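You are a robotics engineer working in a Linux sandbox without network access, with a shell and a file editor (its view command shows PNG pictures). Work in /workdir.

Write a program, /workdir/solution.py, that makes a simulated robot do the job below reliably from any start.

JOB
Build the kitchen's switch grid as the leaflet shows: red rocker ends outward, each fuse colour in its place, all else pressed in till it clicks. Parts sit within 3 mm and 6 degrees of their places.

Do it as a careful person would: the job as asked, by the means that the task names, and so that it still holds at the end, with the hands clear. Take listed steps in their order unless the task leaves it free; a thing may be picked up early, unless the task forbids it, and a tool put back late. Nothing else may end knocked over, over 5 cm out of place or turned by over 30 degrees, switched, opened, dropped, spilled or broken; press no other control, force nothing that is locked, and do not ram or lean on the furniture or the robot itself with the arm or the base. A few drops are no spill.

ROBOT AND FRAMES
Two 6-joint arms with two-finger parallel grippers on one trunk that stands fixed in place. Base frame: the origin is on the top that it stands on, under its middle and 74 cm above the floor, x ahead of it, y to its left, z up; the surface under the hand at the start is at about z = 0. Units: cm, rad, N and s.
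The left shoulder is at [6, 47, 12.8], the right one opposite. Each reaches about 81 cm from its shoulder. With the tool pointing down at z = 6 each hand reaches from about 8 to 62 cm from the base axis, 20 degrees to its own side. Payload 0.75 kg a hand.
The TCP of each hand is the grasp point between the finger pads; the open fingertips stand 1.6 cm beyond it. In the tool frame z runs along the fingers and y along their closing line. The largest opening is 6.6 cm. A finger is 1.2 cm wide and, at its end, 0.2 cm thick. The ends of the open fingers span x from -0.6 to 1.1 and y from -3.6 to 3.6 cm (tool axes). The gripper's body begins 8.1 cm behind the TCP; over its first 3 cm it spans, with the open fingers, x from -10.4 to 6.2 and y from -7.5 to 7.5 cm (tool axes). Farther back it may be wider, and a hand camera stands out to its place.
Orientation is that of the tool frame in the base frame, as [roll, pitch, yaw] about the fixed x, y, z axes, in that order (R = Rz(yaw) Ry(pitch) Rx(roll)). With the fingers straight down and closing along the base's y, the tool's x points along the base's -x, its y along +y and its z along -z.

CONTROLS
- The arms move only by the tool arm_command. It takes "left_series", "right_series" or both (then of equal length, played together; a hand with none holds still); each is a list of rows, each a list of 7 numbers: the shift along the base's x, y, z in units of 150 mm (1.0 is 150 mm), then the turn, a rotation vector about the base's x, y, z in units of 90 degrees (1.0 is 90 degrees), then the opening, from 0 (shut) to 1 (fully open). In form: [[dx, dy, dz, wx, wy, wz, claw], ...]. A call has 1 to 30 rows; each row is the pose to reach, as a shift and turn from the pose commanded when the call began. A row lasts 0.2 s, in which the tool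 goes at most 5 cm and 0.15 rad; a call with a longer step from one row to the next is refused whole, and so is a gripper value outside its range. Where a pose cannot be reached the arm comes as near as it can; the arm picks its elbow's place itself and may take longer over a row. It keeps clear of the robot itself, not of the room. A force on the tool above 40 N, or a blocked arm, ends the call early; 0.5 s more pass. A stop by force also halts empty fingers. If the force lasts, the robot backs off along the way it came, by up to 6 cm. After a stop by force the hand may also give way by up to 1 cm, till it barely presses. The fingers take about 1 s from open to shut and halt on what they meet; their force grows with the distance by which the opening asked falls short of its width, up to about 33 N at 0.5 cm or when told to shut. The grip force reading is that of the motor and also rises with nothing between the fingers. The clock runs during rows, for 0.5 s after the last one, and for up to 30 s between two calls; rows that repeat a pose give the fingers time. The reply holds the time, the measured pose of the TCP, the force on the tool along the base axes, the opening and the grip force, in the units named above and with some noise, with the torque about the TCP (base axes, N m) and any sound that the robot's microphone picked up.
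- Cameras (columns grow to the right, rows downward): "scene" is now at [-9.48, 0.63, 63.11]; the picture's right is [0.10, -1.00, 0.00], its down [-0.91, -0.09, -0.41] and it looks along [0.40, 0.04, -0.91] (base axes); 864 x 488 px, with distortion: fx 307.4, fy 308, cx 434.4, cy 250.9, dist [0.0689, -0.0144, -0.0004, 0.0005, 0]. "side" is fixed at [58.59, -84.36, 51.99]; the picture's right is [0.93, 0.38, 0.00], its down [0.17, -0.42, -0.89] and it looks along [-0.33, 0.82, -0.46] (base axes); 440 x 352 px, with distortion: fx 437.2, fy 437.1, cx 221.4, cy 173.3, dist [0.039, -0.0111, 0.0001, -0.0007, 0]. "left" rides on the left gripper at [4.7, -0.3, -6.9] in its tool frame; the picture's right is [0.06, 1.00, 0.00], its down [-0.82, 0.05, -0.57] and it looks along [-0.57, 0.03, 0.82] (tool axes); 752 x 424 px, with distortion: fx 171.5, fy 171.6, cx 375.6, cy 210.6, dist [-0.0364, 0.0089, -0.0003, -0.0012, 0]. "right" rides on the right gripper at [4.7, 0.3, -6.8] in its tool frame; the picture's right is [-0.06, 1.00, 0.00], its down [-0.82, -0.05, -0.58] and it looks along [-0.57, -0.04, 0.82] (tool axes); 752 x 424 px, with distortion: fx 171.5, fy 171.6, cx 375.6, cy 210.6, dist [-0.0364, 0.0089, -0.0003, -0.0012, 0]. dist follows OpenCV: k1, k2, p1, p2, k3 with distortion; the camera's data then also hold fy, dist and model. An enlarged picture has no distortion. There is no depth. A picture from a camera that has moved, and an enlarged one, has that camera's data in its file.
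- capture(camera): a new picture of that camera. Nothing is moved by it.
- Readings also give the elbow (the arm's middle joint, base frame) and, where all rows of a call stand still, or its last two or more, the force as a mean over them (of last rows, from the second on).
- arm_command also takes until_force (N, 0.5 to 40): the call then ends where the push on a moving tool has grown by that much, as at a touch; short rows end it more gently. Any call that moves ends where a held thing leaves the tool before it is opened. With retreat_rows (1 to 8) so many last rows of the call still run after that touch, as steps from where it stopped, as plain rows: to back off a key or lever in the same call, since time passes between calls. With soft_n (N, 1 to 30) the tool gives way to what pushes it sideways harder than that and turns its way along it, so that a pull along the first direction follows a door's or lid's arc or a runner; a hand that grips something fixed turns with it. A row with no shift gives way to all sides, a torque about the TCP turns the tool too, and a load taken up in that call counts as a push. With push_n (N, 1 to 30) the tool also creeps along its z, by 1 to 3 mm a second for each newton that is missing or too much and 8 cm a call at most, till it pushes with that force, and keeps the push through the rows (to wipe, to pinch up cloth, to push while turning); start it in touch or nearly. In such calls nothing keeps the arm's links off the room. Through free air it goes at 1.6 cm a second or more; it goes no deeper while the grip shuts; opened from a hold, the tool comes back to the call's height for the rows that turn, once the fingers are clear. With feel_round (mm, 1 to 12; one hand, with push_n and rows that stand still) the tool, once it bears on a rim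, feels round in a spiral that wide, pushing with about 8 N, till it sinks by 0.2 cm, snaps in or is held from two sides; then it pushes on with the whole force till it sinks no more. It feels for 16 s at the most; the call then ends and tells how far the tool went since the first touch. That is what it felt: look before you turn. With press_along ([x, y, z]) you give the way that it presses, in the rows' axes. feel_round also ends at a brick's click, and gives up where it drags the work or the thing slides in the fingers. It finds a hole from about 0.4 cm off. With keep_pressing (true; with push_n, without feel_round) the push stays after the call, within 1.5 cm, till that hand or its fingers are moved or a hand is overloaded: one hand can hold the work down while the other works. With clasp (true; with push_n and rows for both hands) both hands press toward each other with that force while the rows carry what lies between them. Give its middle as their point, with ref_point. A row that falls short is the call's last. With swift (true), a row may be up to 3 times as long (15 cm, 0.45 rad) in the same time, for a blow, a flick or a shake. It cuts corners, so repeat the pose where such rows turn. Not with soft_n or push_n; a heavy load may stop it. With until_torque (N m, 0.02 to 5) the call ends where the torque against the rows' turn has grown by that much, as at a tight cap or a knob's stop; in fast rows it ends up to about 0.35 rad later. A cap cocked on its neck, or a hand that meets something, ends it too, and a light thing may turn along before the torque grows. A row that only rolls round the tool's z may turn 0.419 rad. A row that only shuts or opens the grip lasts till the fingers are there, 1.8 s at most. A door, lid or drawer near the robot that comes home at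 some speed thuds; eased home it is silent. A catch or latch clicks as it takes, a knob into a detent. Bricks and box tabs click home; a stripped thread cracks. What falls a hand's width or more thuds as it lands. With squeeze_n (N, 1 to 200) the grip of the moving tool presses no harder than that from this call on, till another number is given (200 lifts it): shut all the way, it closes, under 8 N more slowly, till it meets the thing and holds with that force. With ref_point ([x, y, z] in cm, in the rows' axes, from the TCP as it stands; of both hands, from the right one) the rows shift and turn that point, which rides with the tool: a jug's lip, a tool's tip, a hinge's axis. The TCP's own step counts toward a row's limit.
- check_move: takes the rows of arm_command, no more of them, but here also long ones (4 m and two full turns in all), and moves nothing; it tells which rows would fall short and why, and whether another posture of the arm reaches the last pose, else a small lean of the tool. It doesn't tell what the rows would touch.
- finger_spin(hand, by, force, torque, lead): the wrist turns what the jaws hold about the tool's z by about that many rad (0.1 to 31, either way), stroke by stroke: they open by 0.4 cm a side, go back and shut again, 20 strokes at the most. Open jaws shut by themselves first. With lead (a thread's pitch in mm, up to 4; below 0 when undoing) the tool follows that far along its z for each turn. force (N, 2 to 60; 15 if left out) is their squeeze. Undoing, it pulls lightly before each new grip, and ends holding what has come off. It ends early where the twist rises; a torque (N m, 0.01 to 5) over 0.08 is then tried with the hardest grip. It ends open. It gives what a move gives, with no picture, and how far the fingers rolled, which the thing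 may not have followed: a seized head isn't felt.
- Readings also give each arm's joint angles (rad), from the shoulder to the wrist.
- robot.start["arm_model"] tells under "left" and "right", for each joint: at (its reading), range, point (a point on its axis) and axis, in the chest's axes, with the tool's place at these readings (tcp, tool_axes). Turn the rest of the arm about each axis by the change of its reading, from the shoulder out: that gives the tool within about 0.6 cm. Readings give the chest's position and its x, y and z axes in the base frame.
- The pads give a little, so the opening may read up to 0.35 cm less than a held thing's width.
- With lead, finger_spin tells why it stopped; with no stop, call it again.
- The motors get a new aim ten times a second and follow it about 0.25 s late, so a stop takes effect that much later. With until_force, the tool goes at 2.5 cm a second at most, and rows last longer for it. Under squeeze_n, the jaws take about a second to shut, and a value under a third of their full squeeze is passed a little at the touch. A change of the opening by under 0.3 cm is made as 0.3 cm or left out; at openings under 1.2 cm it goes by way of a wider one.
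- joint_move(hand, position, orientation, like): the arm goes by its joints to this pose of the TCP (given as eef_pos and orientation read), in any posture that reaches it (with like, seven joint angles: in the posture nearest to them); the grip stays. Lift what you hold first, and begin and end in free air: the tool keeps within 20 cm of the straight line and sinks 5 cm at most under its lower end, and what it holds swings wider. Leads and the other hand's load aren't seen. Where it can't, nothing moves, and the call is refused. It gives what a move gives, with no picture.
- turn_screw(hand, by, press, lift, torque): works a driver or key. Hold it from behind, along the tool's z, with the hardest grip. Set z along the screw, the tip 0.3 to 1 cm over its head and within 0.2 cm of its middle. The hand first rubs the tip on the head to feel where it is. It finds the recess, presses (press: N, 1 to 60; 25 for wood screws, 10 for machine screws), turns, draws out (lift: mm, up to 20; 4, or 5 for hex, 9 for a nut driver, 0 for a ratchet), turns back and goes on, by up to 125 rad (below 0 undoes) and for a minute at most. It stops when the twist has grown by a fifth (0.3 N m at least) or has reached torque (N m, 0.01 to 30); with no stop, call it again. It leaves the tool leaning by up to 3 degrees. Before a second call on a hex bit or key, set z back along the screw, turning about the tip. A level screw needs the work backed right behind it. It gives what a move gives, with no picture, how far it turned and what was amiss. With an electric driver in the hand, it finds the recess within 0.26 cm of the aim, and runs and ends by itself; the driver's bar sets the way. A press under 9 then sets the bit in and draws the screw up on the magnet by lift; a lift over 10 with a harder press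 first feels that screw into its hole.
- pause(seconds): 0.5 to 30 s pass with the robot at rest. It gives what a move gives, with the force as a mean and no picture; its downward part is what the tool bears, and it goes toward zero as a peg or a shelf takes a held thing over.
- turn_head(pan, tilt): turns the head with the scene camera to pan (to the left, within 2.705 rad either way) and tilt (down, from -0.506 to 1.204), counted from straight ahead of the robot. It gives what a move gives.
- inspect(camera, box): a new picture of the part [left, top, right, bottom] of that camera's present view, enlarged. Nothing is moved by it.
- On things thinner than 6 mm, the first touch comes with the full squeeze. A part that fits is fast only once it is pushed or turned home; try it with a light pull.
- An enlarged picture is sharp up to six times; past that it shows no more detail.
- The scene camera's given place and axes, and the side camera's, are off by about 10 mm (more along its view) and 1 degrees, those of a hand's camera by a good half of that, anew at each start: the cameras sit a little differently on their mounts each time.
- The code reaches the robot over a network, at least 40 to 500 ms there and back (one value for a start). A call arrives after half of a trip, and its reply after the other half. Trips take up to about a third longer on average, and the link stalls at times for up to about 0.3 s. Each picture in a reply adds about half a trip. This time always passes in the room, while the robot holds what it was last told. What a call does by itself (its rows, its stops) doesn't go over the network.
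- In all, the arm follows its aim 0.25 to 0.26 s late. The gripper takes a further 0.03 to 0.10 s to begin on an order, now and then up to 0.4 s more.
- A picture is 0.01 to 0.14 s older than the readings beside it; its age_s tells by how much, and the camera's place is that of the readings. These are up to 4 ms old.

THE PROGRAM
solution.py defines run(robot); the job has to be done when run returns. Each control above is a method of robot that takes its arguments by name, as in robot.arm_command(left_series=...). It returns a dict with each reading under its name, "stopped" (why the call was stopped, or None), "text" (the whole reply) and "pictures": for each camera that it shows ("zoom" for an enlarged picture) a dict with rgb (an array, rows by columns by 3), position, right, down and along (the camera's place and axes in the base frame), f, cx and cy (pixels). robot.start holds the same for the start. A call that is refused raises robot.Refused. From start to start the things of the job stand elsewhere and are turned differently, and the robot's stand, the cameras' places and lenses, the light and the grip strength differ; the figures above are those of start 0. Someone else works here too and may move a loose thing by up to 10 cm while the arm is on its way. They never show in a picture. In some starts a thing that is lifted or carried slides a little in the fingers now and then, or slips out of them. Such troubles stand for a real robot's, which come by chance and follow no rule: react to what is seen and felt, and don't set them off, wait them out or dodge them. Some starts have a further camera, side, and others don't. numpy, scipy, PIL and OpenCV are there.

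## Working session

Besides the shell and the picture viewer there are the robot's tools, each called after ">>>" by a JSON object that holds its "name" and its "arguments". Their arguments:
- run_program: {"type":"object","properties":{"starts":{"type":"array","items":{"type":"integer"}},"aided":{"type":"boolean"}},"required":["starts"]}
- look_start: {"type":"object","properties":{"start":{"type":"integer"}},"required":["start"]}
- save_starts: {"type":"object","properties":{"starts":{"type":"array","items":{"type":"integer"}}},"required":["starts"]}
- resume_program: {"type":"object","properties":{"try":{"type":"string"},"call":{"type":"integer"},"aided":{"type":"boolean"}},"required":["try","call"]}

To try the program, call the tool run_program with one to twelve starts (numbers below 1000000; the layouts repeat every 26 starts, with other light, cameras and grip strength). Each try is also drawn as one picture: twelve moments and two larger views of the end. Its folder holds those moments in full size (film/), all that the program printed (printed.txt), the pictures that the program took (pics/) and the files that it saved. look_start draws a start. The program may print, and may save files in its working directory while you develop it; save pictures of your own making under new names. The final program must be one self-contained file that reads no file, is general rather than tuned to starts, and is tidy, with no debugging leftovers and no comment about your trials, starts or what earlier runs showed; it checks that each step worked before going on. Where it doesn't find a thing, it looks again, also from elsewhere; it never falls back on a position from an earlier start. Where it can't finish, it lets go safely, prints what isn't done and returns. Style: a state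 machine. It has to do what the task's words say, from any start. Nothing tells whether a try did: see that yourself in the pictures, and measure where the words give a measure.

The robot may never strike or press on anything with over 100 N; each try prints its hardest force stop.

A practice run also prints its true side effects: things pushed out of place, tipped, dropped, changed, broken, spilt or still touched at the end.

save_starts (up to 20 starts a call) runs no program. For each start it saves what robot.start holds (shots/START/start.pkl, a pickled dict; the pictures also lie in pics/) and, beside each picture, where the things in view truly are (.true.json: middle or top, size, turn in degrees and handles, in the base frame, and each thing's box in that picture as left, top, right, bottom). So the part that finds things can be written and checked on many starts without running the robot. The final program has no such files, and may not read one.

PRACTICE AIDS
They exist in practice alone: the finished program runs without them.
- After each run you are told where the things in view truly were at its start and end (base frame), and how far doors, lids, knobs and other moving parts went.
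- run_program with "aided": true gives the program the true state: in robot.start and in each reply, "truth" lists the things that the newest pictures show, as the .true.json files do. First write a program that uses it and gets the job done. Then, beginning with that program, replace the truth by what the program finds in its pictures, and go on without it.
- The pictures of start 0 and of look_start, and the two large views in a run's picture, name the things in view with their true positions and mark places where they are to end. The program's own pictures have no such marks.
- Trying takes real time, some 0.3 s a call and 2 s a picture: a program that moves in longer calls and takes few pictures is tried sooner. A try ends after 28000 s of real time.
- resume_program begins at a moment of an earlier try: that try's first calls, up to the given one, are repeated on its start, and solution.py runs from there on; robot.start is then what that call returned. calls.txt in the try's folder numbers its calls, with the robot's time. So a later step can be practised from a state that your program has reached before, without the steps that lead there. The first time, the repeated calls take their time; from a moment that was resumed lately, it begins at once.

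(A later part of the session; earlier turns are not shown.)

```bash
cd /workdir; cat src/g_world.py
```

```text
# ---------------------------------------------------------------- what is known about the table

class Relief:
    """The height of everything over the table, on a fine grid."""

    STEP, CORNER, SIZE = 0.125, np.array([-20.0, -80.0]), (800, 1280)

    def __init__(self, placed, under=0):
        self.heights = np.zeros(self.SIZE, np.float32)
        solids = [apply(T, solid.corners) for shape, T in placed for solid in shape.solids]
        for corners in sorted(solids, key=lambda c: c[:, 2].max()):
            cells = ((corners[:, :2] - self.CORNER) / self.STEP * 16).astype(np.int32)[:, ::-1].copy()
            cv2.fillConvexPoly(self.heights, cv2.convexHull(cells), float(corners[:, 2].max()), shift=4)
        self.heights = np.maximum(self.heights, under)
        self.grown = {0: self.heights}

    def at(self, points, margin=0):
        """The greatest height within a margin of the points, or for a negative margin the least."""
        if margin not in self.grown:
            width = 2 * int(round(abs(margin) / self.STEP)) + 1
            kernel = cv2.getStructuringElement(cv2.MORPH_ELLIPSE if width < 16 else cv2.MORPH_RECT, (width, width))
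            self.grown[margin] = (cv2.dilate if margin > 0 else cv2.erode)(self.heights, kernel)
        cells = np.clip(((points[..., :2] - self.CORNER) / self.STEP + 0.5).astype(int), 0, np.array(self.SIZE) - 1)
        return self.grown[margin][cells[..., 0], cells[..., 1]]


def resting_grommet(view, point, others, relief):
    """A grommet's outline hardly shows its lean, so each way in which it could rest there is tried."""
    flat = relief.at(point, 1.6) == relief.at(point, -1.6)
    leans = np.radians((48, 62, 90) if flat else (20, 42, 62, 80, 100, 130, 160))
    stances = [np.eye(3), rot(EX * np.pi), *(rot(EZ * k * np.pi / 7) @ rot(EY * angle) for angle in leans for k in range(14))]
    sightings = []
    for k, R in enumerate(stances):
        T = rested(Thing('grommet', pose(point - R @ SHAPES['grommet'].middle, R)), view.T[:3, 3], relief)
        give = 0.003 if k < 2 else 0.04 if flat else 0.1
        sightings.append(Sighting(view, 'grommet', T, others, 0.5, (0.6, 0.6, 0.01 if flat else 0.08, give, give, 0.15)))
    return max(sightings, key=lambda s: s.cover.gain + 0.03 * s.fit.support * s.fit.count + 0.15 * (lean(s.T) < 0.05))


def alike(thing, T):
    """Of the poses in which a thing looks the same, the one that is turned most like T."""
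    if thing.kind == 'grommet' and 0.15 < lean(thing.T) < 3.0:
        T = pose(R=np.array([np.cross(side := unit(np.cross(EZ, thing.T[:3, 2])), thing.T[:3, 2]), side, thing.T[:3, 2]]).T)
    ways = {'switch': 1, 'grommet': 180}.get(thing.kind, 2)
    return max((thing.T @ turn(EZ, 2 * np.pi * k / ways) for k in range(ways)), key=lambda U: (U[:3, :3] * T[:3, :3]).sum())


class World:
    """The things on the table, in the frame of the levelled scene camera."""

    # Height, middle of the search, and the turns that look different from afar.
    LARGE = {'housing': (0, (30, 0), (0, 90)), 'switch board': (0, (32, 27), (-106, -73)),
             'fuse board': (0, (32, -25), (-106, -73)), 'frame': (2.9, (36, 27), (0, 90)), 'plate': (2.7, (36, -25), (0, 90))}
    TILES = list(itertools.product((17.0, 41.0), (-34.0, 0.0, 34.0)))

    def __init__(self, robot, arms):
        self.robot, self.whole = robot, robot.start['pictures']['scene']
        self.cast = colour_cast(self.whole['rgb'])
        self.large, self.loose, self.steps = {}, [], leaflet()
        self.camera = self.barred = self.backdrop = None
        self.stands, self.misses, self.fumbles = [], [], []
        self.robot_parts = [(ARM_BASE, pose((*arm.chain.shoulder[:2], 0))) for arm in arms] + [(MAST, np.eye(4))]

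    @property
    def housing(self):
        return self.large['housing']

    def seats(self, filled):
        return [seat for step in self.steps for seat in step if seat.filled == filled]

    def open_seats(self):
        """The empty seats of the first step that is not finished."""
        return next(filter(None, ([seat for seat in step if not seat.filled] for step in self.steps)), [])

    def seated(self):
        return [Thing(seat.kind, self.housing.T @ seat.poses[0]) for seat in self.seats(True)]

    def landmarks(self):
        return [*self.large.values(), *self.seated()]

    def remove(self, thing):
        self.loose = [other for other in self.loose if other is not thing]
        self.large = {kind: other for kind, other in self.large.items() if other is not thing}

    def add(self, thing):
        if thing.kind in self.LARGE:
            self.large[thing.kind] = thing
        else:
            self.loose.append(thing)

    def candidates(self):
        """The parts that may go in next; if there is none, one that may have been taken for another kind."""
        kinds = [seat.kind for seat in self.open_seats()]
        parts = [part for part in [*self.loose, *self.large.values()] if part.kind in kinds]
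        if not parts:
            parts = [part for part in self.loose if part.kind in kin_of(kinds[0]) and not part.sure][-1:]
            for part in parts:
                part.kind = kinds[0]
        return sorted(parts, key=lambda part: lean(part.T) + 2 * self.missed(part))

    def missed(self, part):
        """How often a close look has not found a part at this one's place."""
        return sum(np.linalg.norm(middle - part.middle) < 1.5 for middle in self.misses)

    def shunned(self, tip):
        """A cost for gripping about where a grip has failed."""
        return sum(1 + 3 * (gap(tip, T)[1] < 0.2) for T in self.fumbles if np.linalg.norm(tip[:3, 3] - T[:3, 3]) < 1.5)

    def relief(self, without=None):
        things = [thing for thing in [*self.landmarks(), *self.loose] if thing is not without]
        return Relief(things + self.stands + self.robot_parts, self.backdrop)

    def scene_view(self, point=None, f=1150):
        direction = EZ if point is None else apply(inv(self.camera), point)
        picture = enlarge(self.robot, 'scene', self.whole, direction, f)
        if self.camera is None:
            self.camera = camera_pose(picture)
        return View(picture, self.camera, self.cast)

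    def find_large(self, view, kind, others=()):
        """The best fit of a large thing near its usual place, turned the way that its key or windows show."""
        height, middle, turns = self.LARGE[kind]
        shape, fits = SHAPES[kind], []
        for guess in find_level_thing(view, [(shape, np.eye(4))], height, np.radians(np.arange(*turns, 4)), np.array(middle), 17)[:2]:
            for quarter in range(1 if 'board' in kind else 4):
                T = guess @ turn(EZ, quarter * np.pi / 2)
                spread = (2, 2, 0.3 if self.large else 2, 0.02, 0.02, 0.1)
                fit = Fit(view, [(shape, T)], T, others, (12, 8, 5, 3, 2, 2), spread, 600)
                cover = Cover(view, Thing(kind, fit.T), others, 110)
                fits.append((fit.support + 0.3 * (cover.share(GOLD) + cover.share(HOLE)), fit))
        return max(fits, key=lambda entry: entry[0])[1]

    def level_camera(self, sightings):
        """Corrects the scene camera so that the large things, given as (thing, fit) pairs, lie level at their heights."""
        pivot = pose((30, 0, 0))
        information, pull = np.diag([1e6, 1e6, 0.3, 3e3, 3e3, 1e6]), np.zeros(6)
        for thing, fit in sightings:
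            flat = level(*fit.T[:2, 3], self.LARGE[thing.kind][0], heading(fit.T))
            weight = np.linalg.inv(np.linalg.inv(fit.information + np.eye(6) * 1e-3)[2:5, 2:5] + np.diag([0.04, 0.003, 0.003]) ** 2)
            H = np.block([[np.eye(3), np.cross(np.eye(3), fit.T[:3, 3] - pivot[:3, 3]).T], [np.zeros((3, 3)), np.eye(3)]])[2:5]
            information, pull = information + H.T @ weight @ H, pull + H.T @ weight @ offset(flat, fit.T)[2:5]
        correction = nudged(pivot, np.linalg.solve(information, pull)) @ inv(pivot)
        self.camera = correction @ self.camera
        for thing, fit in sightings:
            thing.T = correction @ fit.T

    def lay_flat(self, view, thing):
        T = level(*thing.T[:2, 3], self.LARGE[thing.kind][0], heading(thing.T))
        others = [other for other in self.landmarks() if other is not thing]
        fit = Fit(view, [(thing.shape, T)], T, others, (6, 4, 2, 2), (1, 1, 0.002, 1e-4, 1e-4, 0.1))
        thing.T = fit.T
        return fit.support

    def map_table(self):
        """Finds the boards, housing, frame and plate, and levels the scene camera by them."""
        self.camera, self.large = None, {}
        view = self.scene_view(f=640)
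        for kind in self.LARGE:
            view.T = self.camera
            fit = self.find_large(view, kind, self.landmarks())
            if fit.support < 0.15:
                raise Trouble(f'the {kind} is not to be seen')
            self.large[kind] = Thing(kind, fit.T)
            if kind == 'housing':
                self.level_camera([(self.housing, fit)])
        groups = [('switch board', 'frame'), ('housing',), ('fuse board', 'plate')]
        views = [self.scene_view(self.large[group[0]].middle + (2, 0, 0), 1250) for group in groups]
        pairs = [(view, self.large[kind]) for view, group in zip(views, groups) for kind in group]
        for reaches in ((10, 6, 3, 2), (3, 2)):
            sightings = []
            for view, thing in pairs:
                view.T = self.camera
                others = [other for other in self.landmarks() if other is not thing]
                sightings.append((thing, Fit(view, [thing], thing.T, others, reaches, (1, 1, 1, 0.02, 0.02, 0.05))))
            self.level_camera(sightings)
        for view, thing in pairs:
            view.T = self.camera
            support = self.lay_flat(view, thing)
            print(thing.kind, thing.T[:3, 3].round(2), np.degrees(heading(thing.T)).round(1), round(support, 2))  # dev
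        self.stands = [(STAND, raised(self.large[kind].T, -self.LARGE[kind][0])) for kind in ('frame', 'plate')]

    def follow(self, thing):
        """Finds a large thing again, with all that is in it, near where it was; only the housing is sure to be level."""
        standing_level = thing is self.housing
        own = [(part.shape, inv(thing.T) @ part.T) for part in [thing, *(self.seated() if standing_level else [])]]
        others = [other for other in (self.large.values() if standing_level else self.landmarks()) if other is not thing]
        spread = (2, 2, 0.002, 1e-4, 1e-4, 0.1) if standing_level else (2, 2, 2, 0.15, 0.15, 0.1)
        view = self.scene_view(thing.middle, 1000)

        def fitted(T):
            return Fit(view, [(shape, T @ U) for shape, U in own], T, others, (14, 9, 5, 3, 2, 2), spread, 600)

        def rating(fit):
            cover = Cover(view, Thing(thing.kind, fit.T), others, 110)
            return fit.support + 0.2 * (cover.share(GOLD) + cover.share(HOLE))

        fit = fitted(thing.T)
        if fit.support < 0.38:
            yaws = heading(thing.T) + np.radians(np.arange(-45, 46, 5))
            guesses = [T for height in ((0,) if standing_level else (2.0, 6.0))
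                       for T in find_level_thing(view, own, height, yaws, thing.T[:2, 3], 13)[:3]]
            fit = max([fit, *map(fitted, guesses)], key=lambda f: f.support)
            if fit.support < 0.38 and not standing_level:
                leans = [np.r_[0, 0, 0, angle * rot(EZ * k * np.pi / 4) @ EX] for angle in (0.3, 0.6) for k in range(8)]
                fit = max([fit, *(fitted(nudged(T, step)) for T in guesses[::3] for step in leans)], key=lambda f: f.support)
            fit = max([fit, *(fitted(fit.T @ turn(EZ, k * np.pi / 2)) for k in (1, 2, 3))], key=rating)
        print('  follow', thing.kind, offset(fit.T, thing.T).round(2), round(fit.support, 2))  # dev
        dev_picture(view, [(shape, fit.T @ U) for shape, U in own], others, 'follow')  # dev
        distance, angle = gap(fit.T, thing.T)
        if fit.support > 0.25 and (standing_level or distance + 7 * angle > 0.4):
            thing.T = fit.T
        return fit.support > 0.25

    def map_surroundings(self):
        """Bars what is not table top, and takes what is barred behind the boards as rising steeply."""
        view = self.scene_view(f=400)
        cells = np.stack(np.meshgrid(*(np.arange(n // 4) for n in Relief.SIZE), [0], indexing='ij'), -1)[:, :, 0]
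        points = cells * 4 * Relief.STEP + (*Relief.CORNER, 0)
        pixels = view.pixels(points)
        tones = view.tones(view.colours(pixels))
        table = (cv2.blur(np.maximum(likeness(tones, MAT), likeness(tones, WOOD)), (3, 3)) > 0.4) & view.shows(pixels)
        table |= cv2.dilate(cv2.remap(view.painted(self.landmarks()), pixels.astype(np.float32), None, cv2.INTER_NEAREST), None) != MAT
        count, labels = cv2.connectedComponents(table.astype(np.uint8))
        table = labels == 1 + np.bincount(labels.ravel(), minlength=count)[1:].argmax()
        barred = cv2.morphologyEx((~table).astype(np.uint8), cv2.MORPH_OPEN, cv2.getStructuringElement(cv2.MORPH_ELLIPSE, (17, 17)))
        depth = cv2.distanceTransform(barred, cv2.DIST_L2, 3) * 4 * Relief.STEP
        behind = barred * (points[..., 0] > 40) * (points[..., 1] > -24) * np.clip(2 * depth, 9, 30)
        self.barred, self.backdrop = (np.kron(grid, np.ones((4, 4))).astype(np.float32) for grid in (barred, behind))

    def parts_in(self, view, middle, half, hand=(), thorough=False):
        """Sightings of wanted parts within a rectangle of the table, each set down on what is under it."""
        families = [family for family, (kind, _) in FAMILIES.items() if self.wanted(kin_of(kind))]
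        eye, others = view.T[:3, 3], [*self.landmarks(), *hand]
        relief, barred = Relief(self.landmarks()), Relief(self.robot_parts, self.barred)

        def on_table(points):
            return barred.at(points + (points - eye) * points[..., 2:] / (eye[2] - points[..., 2:]), 0.5) == 0

        axes = [np.arange(m - h, m + h, 0.33) for m, h in zip(middle, half)]
        points = np.stack(np.meshgrid(*axes, [0.0]), -1).reshape(-1, 3)
        points[:, 2] = relief.at(points) + 1.3
        sightings = [s for s in find_parts(view, families, points[on_table(points)], others, relief, thorough=thorough)
                     if on_table(s.middle)]
        grommets = [resting_grommet(view, s.middle, others, relief) for s in distinct([s for s in sightings if s.kind == 'grommet'])]
        sightings = distinct(grommets + [s for s in sightings if s.kind != 'grommet'])
        for sighting in sightings:
            sighting.T = rested(sighting, eye, relief)
            sighting.T = alike(sighting, sighting.T)
        return sightings

    def wanted(self, kinds):
        return sum(seat.kind in kinds for seat in self.seats(False))

    def adopt(self, kept, sightings):
        """Makes the loose parts those kept and the best of the sightings, as many of each kin as are wanted."""
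        fresh = [s for s in distinct(sightings) if self.missed(s) < 3 and all(np.linalg.norm(s.middle - part.middle) > 1.2 for part in kept)]
        parts = kept + sorted(fresh, key=lambda s: self.missed(s) + 2 * s.cover.spill - s.quality - s.fit.support)
        self.loose = [part for kinds in KINS for part in [part for part in parts if part.kind in kinds][:self.wanted(kinds)]]
        for s in self.loose:  # dev
            print('  %-10s' % s.kind, s.middle.round(1), 'tilt %3d' % np.degrees(lean(s.T)), 'q%.2f sup%.2f' % (s.quality, s.fit.support) if s in fresh else 'kept')  # dev

    def survey(self):
        """Finds anew the loose parts that are still wanted."""
        sightings = [s for middle in self.TILES for s in self.parts_in(self.scene_view((*middle, 1), 1350), middle, (13, 18))]
        self.adopt([part for part in self.loose if part.sure], sightings)

    def examine(self, view, part, hand):
        """Corrects a part's pose, and its kind, from a close view; tells whether it is there."""
        others = [*hand, *(thing for thing in [*self.landmarks(), *self.loose] if thing is not part)]
        if part.kind in self.LARGE:
            fit = Fit(view, [part], part.T, others, (16, 10, 6, 3, 2, 2), (0.5, 0.5, 0.3, 0.03, 0.03, 0.05))
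            print('    examine', part.kind, 'sup%.2f' % fit.support, (offset(fit.T, part.T) * (10, 10, 10, 57, 57, 57)).round(1))  # dev
            dev_picture(view, [(part.shape, fit.T)], others, 'examine')  # dev
            if fit.support > 0.25:
                part.T = fit.T
            return fit.support > 0.25
        relief = Relief(self.landmarks())
        points = part.middle + np.array(list(itertools.product(*[np.arange(-2.5, 2.6, 0.33)] * 2, [0])))
        known = best_sighting(view, part.kind, [part.T], [], others, relief)
        best = max([known, *find_parts(view, [family_of(part.kind)], points, others, relief, 1, 4, True)], key=lambda s: s.score)
        best = known if known.score > 0.95 * best.score else best
        best = resting_grommet(view, best.middle, others, relief) if part.kind == 'grommet' else best
        best = identified(view, best, others, part)
        resting = rested(best, view.T[:3, 3], relief)
        print('    examine', best.kind, 'q%.2f sup%.2f spill%.2f tilt %d' % (best.quality, best.fit.support, best.cover.spill, np.degrees(lean(best.T))), best.spread is ON_TABLE, 'rest %.2f' % gap(resting, best.T)[0], (offset(alike(best, part.T), part.T) * (10, 10, 10, 57, 57, 57)).round(1))  # dev
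        dev_picture(view, [best], others, 'examine')  # dev
        if best.plausible:
            best.T = resting if gap(resting, best.T)[0] < 0.4 else best.T
            part.kind, part.T, part.sure = best.kind, alike(best, part.T), best.sure
        return best.plausible

    def orient(self, arm, view):
        """Improves an arm's calibration from the landmarks in its camera's view."""
        view.T = arm.calibration.tip(view.q) @ arm.mount
        doubt = arm.calibration.doubt(view.q, view.T[:3, 3]) + np.diag([0.05, 0.05, 0.05, 0.002, 0.002, 0.002]) ** 2
        blur = view.f * (np.trace(doubt[3:, 3:]) ** 0.5 + np.trace(doubt[:3, :3]) ** 0.5 / view.T[2, 3])
        reach, told = int(np.clip(blur, 6, 24)), view.T
        chance, best = np.random.default_rng(0), None
        for attempt in range(16 if blur > 24 else 3):
            view.T = nudged(told, chance.multivariate_normal(np.zeros(6), doubt) * (attempt > 0))
            others = [*self.loose, *((shape, view.T @ inv(arm.tip @ arm.mount) @ T) for shape, T in arm.in_view())]
            fit = Fit(view, self.landmarks(), view.T, others, (reach, reach * 2 // 3, reach // 3 + 2, 3, 2, 2), np.linalg.inv(9 * doubt), 500)
            if best is None or fit.support > best[0].support:
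                best = fit, view.T @ inv(fit.T) @ view.T
            if fit.support > 0.4:
                break
        fit, seen = best
        good = fit.support > 0.25 and fit.count > 80
        print('    orient', arm.hand, 'blur %d tries %d sup %.2f n %d' % (blur, attempt, fit.support, fit.count), (offset(seen, told) * (10, 10, 10, 1e3, 1e3, 1e3)).round(1))  # dev
        if good:
            arm.calibration.learn(view.q, arm.mount, seen, fit.information)
        view.T = arm.calibration.tip(view.q) @ arm.mount
        return good


def distinct(sightings):
    """The good sightings, without those that lie where a better one does."""
    kept = []
    for sighting in sorted(sightings, key=lambda s: -s.score):
        room = [(sighting.shape.radius + other.shape.radius) * 0.4
                - np.linalg.norm(np.cross(sighting.middle - other.middle, unit(other.middle - other.eye))) for other in kept]
        if sighting.plausible and max(room, default=-1) < 0:
            kept.append(sighting)
    return kept
```

```bash
cd /workdir; cat src/h_plan.py
```

```text
# ---------------------------------------------------------------- planning

DOWN = np.diag([-1.0, 1.0, -1.0])
HOVER = 2.8     # how far behind a grip the hand stops to look
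EASY = 3.0      # for a plan that costs less, no better one is sought


def pointing_down(x, y, z, yaw=0.0, slant=0.0):
    return pose((x, y, z), rot(EZ * yaw) @ rot(EY * slant) @ DOWN)


class Grip:
    """The pose of the finger tips in a part's frame; seats tells whether the part can be put in like this."""

    def __init__(self, T, width, room, cost, seats, rough=False):
        self.T, self.width, self.opening = T, width, round(min(width + room, 6.6), 2)
        self.cost, self.seats, self.rough = cost, seats, rough


def fan(middle, line, width, room, widest, cost=0.0, depths=()):
    """Grips about one closing line: the y axis turned by a rotation vector. Without depths the tips stay over the middle, and the grips can seat the part."""
    grips = []
    for slant, flip in itertools.product(np.radians(np.arange(-widest, widest + 1, 7)), (0, np.pi)):
        R = rot(line) @ rot(EY * slant) @ DOWN @ rot(EZ * flip)
        if not depths:
            grips.append(Grip(pose(middle + R[:, 2] * (0.3, 0.3, 0) + EZ * 0.5 * abs(np.sin(slant)), R),
                              width, room, cost + 2.5 * slant ** 2 + abs(slant), True))
        grips += [Grip(pose(middle + depth * R[:, 2], R), width, room, cost + 2 * (depths[0] - depth), False) for depth in depths]
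    return grips


@functools.lru_cache(maxsize=None)
def grips_for(kind):
    along, across, upright = 0 * EZ, EZ * np.pi / 2, EX * np.pi / 2
    if kind in ('switch', 'holder'):
        bezel, height = (3.4, 3.8) if kind == 'switch' else (2.55, 3.58)
        return (fan((0, 0, 0.5), along, bezel, min(1.3, 4.4 - bezel), 35) + fan((0, 0, 0.12), along, 4.6, 1.3, 140, 0, (0.75, 0.4))
                + fan((0, 0, 0.75), along, bezel, 1.2, 63, 0.6, (0.25,)) + fan((0, 0, 0.12), across, 2.5, 1.3, 140, 0.5, (0.75,))
                + fan((0, 0, height / 2 - 2.4), upright, height, 1.3, 182, 0.5, (0.6, 0.2)))
    if kind in FUSES:
        return (fan((0, 0, 0.17), along, 2.0, 1.2, 35) + fan((0, 0, 0.17), across, 1.4, 1.1, 21, 0.4)
                + fan((0, 0, 0.45), along, 2.0, 1.2, 140, 0, (0.45, 0.3, 0.15)) + fan((0, 0, 0.45), across, 1.4, 1.2, 140, 0.3, (0.55, 0.3))
                + fan((0, 0, -0.9), upright, 3.6, 1.2, 182, 0.8, (0.35,)))
    if kind == 'grommet':
        lines = np.outer(np.arange(8) * np.pi / 8, EZ)
        return ([grip for line in lines for grip in fan((0, 0, 0.3), line, 2.6, 1.2, 14) + fan((0, 0, 0.45), line, 2.6, 1.2, 182, 0, (0.5, 0.25, 0.05))]
                + fan((0, 0, 0.15), upright, 1.5, 1.3, 182, 0.5, (0.5,)))
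    if kind == 'frame':
        places = [((x, 0), along, 2.1) for x in COLUMNS]
        places += [((x, y), across, 3.3) for x in COLUMNS[1:3] for y in (-4.0, -2.2, 2.2, 4.0)]
        return [grip for place, line, width in places for grip in fan((*place, -0.72), line, width, 1.3, 28, 0.15 * np.hypot(*place))]
    places = [((x, 2.3), across, 3.36) for x in COLUMNS[1:3]] + [((x, 2.3), across, 2.08) for x in (-6.36, 6.36)]
    places += [((x, 6.13), along, 2.54) for x in COLUMNS]
    return [grip for place, line, width in places for grip in fan((*place, -0.4), line, width, 1.2, 28, 0.15 * np.hypot(*place))]


def pinches(part):
    """Rough grips from about above, good only for taking a part out of a tight place."""
    corners, grips = apply(part.T, part.shape.corners), []
    lines = [np.arctan2(axis[1], axis[0]) for axis in part.T[:3, :3].T if abs(axis[2]) < 0.6]
    for line, askew, slant, roll, flip, depth in itertools.product(
            lines, (-0.25, 0, 0.25), (-0.6, -0.3, 0, 0.3, 0.6), (-0.25, 0, 0.25), (0, np.pi), (0.45, 0.1, -0.25)):
        R = rot(EZ * (line + askew - np.pi / 2)) @ rot(EY * slant) @ rot(EX * roll) @ DOWN @ rot(EZ * flip)
        span = (corners - part.middle) @ R[:, 1]
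        T = pose(part.middle + R @ (0, (span.max() + span.min()) / 2, depth), R)
        cost = 3 * (abs(askew) + abs(roll) + 0.45 - depth) + abs(slant)
        grips.append(Grip(inv(part.T) @ T, round(np.ptp(span), 1), 0.8, cost, False, rough=True))
    return grips


@functools.lru_cache(maxsize=None)
def finger_points(opening):
    points = []
    for side, back in itertools.product((-1, 1), (0, 0.35, 0.7, 1.2, 1.8, 2.6, 3.8, 5.2, 6.6)):
        xs = np.linspace(-0.5 - 0.372 * back, 0.5 + 0.19 * back + 0.5 * (back > 6), 3)
        points += [(x, side * (opening / 2 + y), -back) for x in xs for y in (0.107 * back, min(0.17 + 0.473 * back, 2.9))]
    return np.array(points)


# Points on the gripper's rail, its two cameras and the wrist, in the tip frame.
BODY = np.array([(x, y, -back) for x, backs, width in (
    (2.5, (9.2, 12.5), 7.7), (-2.5, (9.2, 12.5), 7.7), (4.9, (8.5,), 1), (6.0, (9.8,), 1), (-4.2, (9.8,), 2.4), (-7.3, (11.5,), 2.4),
    (-10.7, (10.6,), 2.4), (-11.6, (14.5,), 2.4), (4, (15, 18, 22), 3.5), (-4, (18, 22), 3.5))
    for back in backs for y in np.linspace(-width, width, 2 + int(width / 1.6))])
BARE = Relief([])


def headroom(relief, tips, points, margin):
    """For each tip pose: the least height of some points of the hand over what lies within a margin of them."""
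    placed = points @ np.swapaxes(tips[..., :3, :3], -1, -2) + tips[..., None, :3, 3]
    return (placed[..., 2] - relief.at(placed, margin)).min(-1)


def awkwardness(arm, relief, tips, opening, lift, daring=0.0):
    """A cost for each tip pose: infinite where the hand cannot be there or that much higher."""
    cost = np.full(len(tips), np.inf)
    k = np.flatnonzero(arm.can_reach(tips) & arm.can_reach(raised(tips, lift)) & (tips[:, 2, 2] < -0.42))
    k = k[headroom(relief, tips[k], BODY, 1.5 - daring) > 0.9 - daring]
    k = k[headroom(relief, tips[k], finger_points(opening), 0.125 - daring / 4) > 0.02 - daring / 4]
    good = tips[k]
    cost[k] = (0.8 * (headroom(relief, good, finger_points(opening), 0.5) < 0)
               + 0.6 * np.clip(2.5 - headroom(relief, good, BODY, 2.0), 0, 2)
               + 0.4 * ~arm.can_reach(raised(good, lift), 0.08) + 0.3 * ~arm.can_reach(raised(good, lift), 0.2)
               + 0.03 * arm.calibration.rough_angles(good)[:, 5] ** 2 + 0.5 * (1 + good[:, 2, 2]) + np.abs(good[:, 2, 1]))
    return cost


class Plan:
    """An arm takes a part with a grip, and brings it to a seat or else sets it down; goal is the part's pose there."""

    def __init__(self, cost, arm, part, grip, goal, seat=None):
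        self.cost, self.arm, self.part, self.grip, self.goal, self.seat = cost, arm, part, grip, goal, seat


def cheapest(plans):
    return min(filter(None, plans), key=lambda plan: plan.cost, default=None)


class Planner:
    """Finds the easiest way to get a part into a seat, or nearer to that; daring narrows the margins."""

    def __init__(self, world, arms, part, daring=0.0):
        self.world, self.arms, self.part, self.daring = world, arms, part, daring
        self.relief = world.relief(part)
        self.seatings = sorted((way for arm in arms for way in self.ways_in(arm, grips_for(part.kind))), key=lambda plan: plan.cost)

    def costs(self, arm, grips, T, picking):
        """The cost of each grip on the part at this pose, as it is taken there or let go."""
        cost = np.zeros(len(grips))
        for opening in {grip.opening for grip in grips}:
            k = [k for k, grip in enumerate(grips) if grip.opening == opening]
            tips = T @ np.array([grips[j].T for j in k])
            cost[k] = awkwardness(arm, self.relief, tips, opening if picking else grips[k[0]].width + 0.5, 4.0, self.daring)
            if picking:
                hovers = backed(tips, HOVER)
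                clear = (arm.can_reach(hovers, -0.03) & (headroom(self.relief, hovers, BODY, 1.0) > 0.5)
                         & (headroom(self.relief, hovers, finger_points(opening), 0.5 - self.daring / 2) > 0.3)
                         & (headroom(self.relief, backed(tips, HOVER / 2), finger_points(opening), 0) > 0))
                cost[k] += np.where(clear, 0, np.inf)
        return cost

    def pickings(self, grips, hovering):
        """The cost of each pair of arm and grip that can take the part where it is."""
        costs = {(arm, grip): cost + self.world.shunned(self.part.T @ grip.T) for arm in self.arms
                 for grip, cost in zip(grips, self.costs(arm, grips, self.part.T, True)) if cost < np.inf}
        for arm, grip in costs if hovering else ():
            costs[arm, grip] += 0 if arm is hovering and hovers_at(arm, self.part.T @ grip.T) else 1
        return costs

    def ways_in(self, arm, grips):
        grips, ways = [grip for grip in grips if grip.seats], []
        for seat in self.world.seats(False):
            short = seat.depth + 0.3 if seat.kind == 'plate' else 0.05
            for T in self.world.housing.T @ seat.poses if seat.kind == self.part.kind else ():
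                costs = zip(grips, self.costs(arm, grips, raised(T, short), False))
                ways += [Plan(cost + grip.cost, arm, self.part, grip, T, seat) for grip, cost in costs if cost < np.inf]
        return ways

    def direct(self, pickings, seatings):
        due = self.world.open_seats()
        return cheapest(Plan(way.cost + pickings[way.arm, way.grip], way.arm, self.part, way.grip, way.goal, way.seat)
                        for way in seatings if (way.arm, way.grip) in pickings and way.seat in due)

    def spots(self):
        """Level, roomy places on the table, with a cost for each."""
        points = np.array(list(itertools.product(np.arange(11, 46, 2.0), np.arange(-42, 43, 2.0), [0.0])))
        points[:, 2] = self.relief.at(points)
        room = 2.8 if family_of(self.part.kind) == 'module' else 2.0
        flat = (self.relief.at(points, room) - self.relief.at(points, -room) < 0.05) & (points[:, 2] < BOARD_TOP + 0.05)
        flat &= (self.relief.at(points, room + 1.0) < points[:, 2] + 1.3) & (Relief([], self.world.barred).at(points, 4) == 0)
        points = points[flat]
        crowded = sum(self.relief.at(points, room + more) > points[:, 2] + 1.3 for more in (3, 6))
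        return points, 0.4 * crowded + 0.01 * np.linalg.norm(points - self.part.middle, axis=1)

    def stance(self, R):
        """The part's pose on a level top at the origin."""
        return pose((0, 0, -(self.part.shape.corners @ R[2]).min()), R)

    def strain(self, R, grips):
        """A cost for each grip on the part in a stance: infinite where the hand would meet the table."""
        tips = self.stance(R) @ np.array([grip.T for grip in grips]).reshape(-1, 4, 4)
        fingers = [headroom(BARE, tip, finger_points(grip.opening), 0) for tip, grip in zip(tips, grips)]
        clear = (np.abs(tips[:, 2, 1]) < 0.4) & (headroom(BARE, tips, BODY, 0) > 0.95 - self.daring) & (np.array(fingers) > 0.05)
        return np.where(clear, 0.5 * (1 + tips[:, 2, 2]) + 2 * np.abs(tips[:, 2, 1]), np.inf)

    def setting_down(self, pickings, turns, penalty):
        """The easiest way to put the part elsewhere in one of some stances, such that the work can go on from there."""
        options = sorted(((grip.cost + grip.seats + cost + strain, k, arm, grip) for k, R in enumerate(turns)
                          for ((arm, grip), cost), strain in zip(pickings.items(), self.strain(R, [grip for _, grip in pickings]))
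                          if strain < np.inf), key=lambda option: option[0])
        places, best = functools.lru_cache(lambda k: self.places(turns[k])), None
        for cost, k, arm, grip in options[:24]:
            if best is None or penalty + cost + places(k)[1].min(initial=np.inf) < best.cost:
                goals, later = places(k)
                total = penalty + cost + later + awkwardness(arm, self.relief, goals @ grip.T, grip.opening, 5.0, self.daring)
                if total.min(initial=np.inf) < (np.inf if best is None else best.cost):
                    best = Plan(total.min(), arm, self.part, grip, goals[total.argmin()])
        return best

    def places(self, R):
        """Poses of the part in a stance on the table, and the cost of going on from each."""
        points, spot_cost = self.spots()
        goals = poses(points[:, None], spin(2, np.arange(18) * np.pi / 9)).reshape(-1, 4, 4) @ self.stance(R)
        later = [cost + awkwardness(arm, self.relief, goals @ grip.T, grip.opening, 5.0, self.daring) for cost, arm, grip in self.sequels(R)]
        cost = np.repeat(spot_cost, 18) + np.min(later, 0, initial=np.inf)
        return goals[cost < np.inf], cost[cost < np.inf]

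    def sequels(self, R):
        """A few ways to take the part from a stance and seat it or turn it further up, as (cost, arm, grip)."""
        if R[2, 2] > 0.99:
            costs = {(way.arm, way.grip): way.cost for way in self.seatings[::-1]}
            return sorted(((cost, *pair) for pair, cost in costs.items()), key=lambda way: way[0])[:6]
        grips = grips_for(self.part.kind)
        costs = self.strain(R, grips) + np.min([self.strain(S, grips) for S in self.righted(R)[:2]], 0) + [grip.cost for grip in grips]
        return [(costs[k], arm, grips[k]) for k in np.argsort(costs)[:2] for arm in self.arms]

    def righted(self, R):
        """The stances that come next on the way to standing upright."""
        spins = (0, 8, *range(1, 8), *range(9, 16)) if self.part.kind == 'grommet' else (0, 8)
        return [np.eye(3)] if R[2, 2] > -0.15 else [rot(EY * np.pi / 2) @ rot(EZ * k * np.pi / 8) for k in spins]

    def detour(self, pickings):
        """Stands the part up, or else lays it on its side, or else only takes it out into the open."""
        T = self.part.T
        return (self.setting_down(pickings, [np.eye(3)], 2) or self.setting_down(pickings, self.righted(T), 5)
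                or self.setting_down(pickings, [toppled(self.part.kind, T)], 7))

    def best(self, hovering=None):
        """hovering is the arm that is over the part already, if one is."""
        pickings = self.pickings(grips_for(self.part.kind), hovering)
        plan = self.direct(pickings, self.seatings)
        if self.part.kind in World.LARGE or (plan and plan.cost < EASY):
            return plan
        return (cheapest([plan, self.detour(pickings)])
                or self.setting_down(self.pickings(pinches(self.part), hovering), [toppled(self.part.kind, self.part.T)], 8))

    def onward(self, arm, grip):
        """The way on for the part, which the arm holds like this."""
        pickings = {(arm, grip): 0.0}
        plan = self.direct(pickings, self.ways_in(arm, [grip]))
        return plan if plan or self.part.kind in World.LARGE else self.detour(pickings)


def hovers_at(arm, goal):
    distance, angle = gap(arm.tip, backed(goal, HOVER))
    return distance < 1.6 and angle < 0.3


def easiest(arms, relief, point, distance, yaws, opening):
    """An arm and a pose of its tips that points at a point from this distance and from about above."""
    turns = np.array([rot(EZ * yaw) @ rot(EY * slant) @ DOWN for yaw in yaws for slant in (0, -0.2, 0.2, -0.4, 0.4, -0.6, 0.6)])
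    tips = backed(poses(point, turns), distance)
    costs = np.array([awkwardness(arm, relief, raised(tips, 0.9), opening, 2.0, 0.5) + 2 * np.abs(tips[:, 2, 0]) for arm in arms])
    if costs.min() == np.inf:
        return None, None
    row, column = np.unravel_index(costs.argmin(), costs.shape)
    return arms[row], tips[column]


def hand_points(arm):
    """Points on the hand and on what it holds."""
    held = [] if arm.held is None else [apply(arm.held.T, arm.held.shape.edges[0][::5])]
    return np.vstack([finger_points(round(arm.width, 1))[::2], BODY, *held])


def beside(arm, relief, T):
    """A pose of the tips to one side of this one, from which the camera sees past a large thing in the hand."""
    shifts = [(*(T[:2, :2] @ rot(EZ * angle)[:2, 1] * 11), 0.6) for angle in (0, np.pi, 0.6, -0.6, np.pi + 0.6, np.pi - 0.6)]
    tips = poses(T[:3, 3] + shifts, T[:3, :3])
    return tips[np.argmax(2 * (headroom(relief, tips, hand_points(arm), 2.5) > 1) + 2 * arm.can_reach(tips) + arm.can_reach(tips, 0.1))]


def climb(arm, T, height):
    """Tip poses that lead up from a pose to a height: straight up, and aside only where the joints demand it."""
    if height < T[2, 3] + 0.3:
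        return []
    steps = np.array([raised(T, rise) for rise in np.linspace(0.3, height - T[2, 3], 30)])
    straight = list(steps[np.logical_and.accumulate(arm.can_reach(steps, -0.04))][-1:])
    if straight and straight[0][2, 3] > height - 0.01:
        return straight
    outward = unit((T[:3, 3] - arm.chain.shoulder) * (1, 1, 0))
    options = poses(steps[-1, :3, 3] + np.outer(sorted(np.arange(-12, 12.1, 0.5), key=abs), outward), T[:3, :3])
    return straight + list(options[arm.can_reach(options, -0.03)][:1])


def way_to(arm, relief, goal):
    """Tip poses that lead from where the arm is to the goal, high enough over everything."""
    start, points = arm.tip, hand_points(arm)
    for margin, detour, height in itertools.product((1.5, 0.5), ([], [pointing_down(27, 22 * arm.side, 22)]), range(4, 23, 2)):
        up, down = [start, *climb(arm, start, height)], [goal, *climb(arm, goal, height)]
        q = arm.calibration.rough_angles(np.array([up[-1], *detour, down[-1]]))
        tips = np.array([arm.calibration.tip(angles) for a, b in zip(q, q[1:]) for angles in np.linspace(a, b, 30)])
        if headroom(relief, tips, points, margin).min() > 1.7:
            return [*up[1:], *detour, *down[::-1]]
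    return [*climb(arm, start, 16), *climb(arm, goal, 16)[::-1], goal]
```

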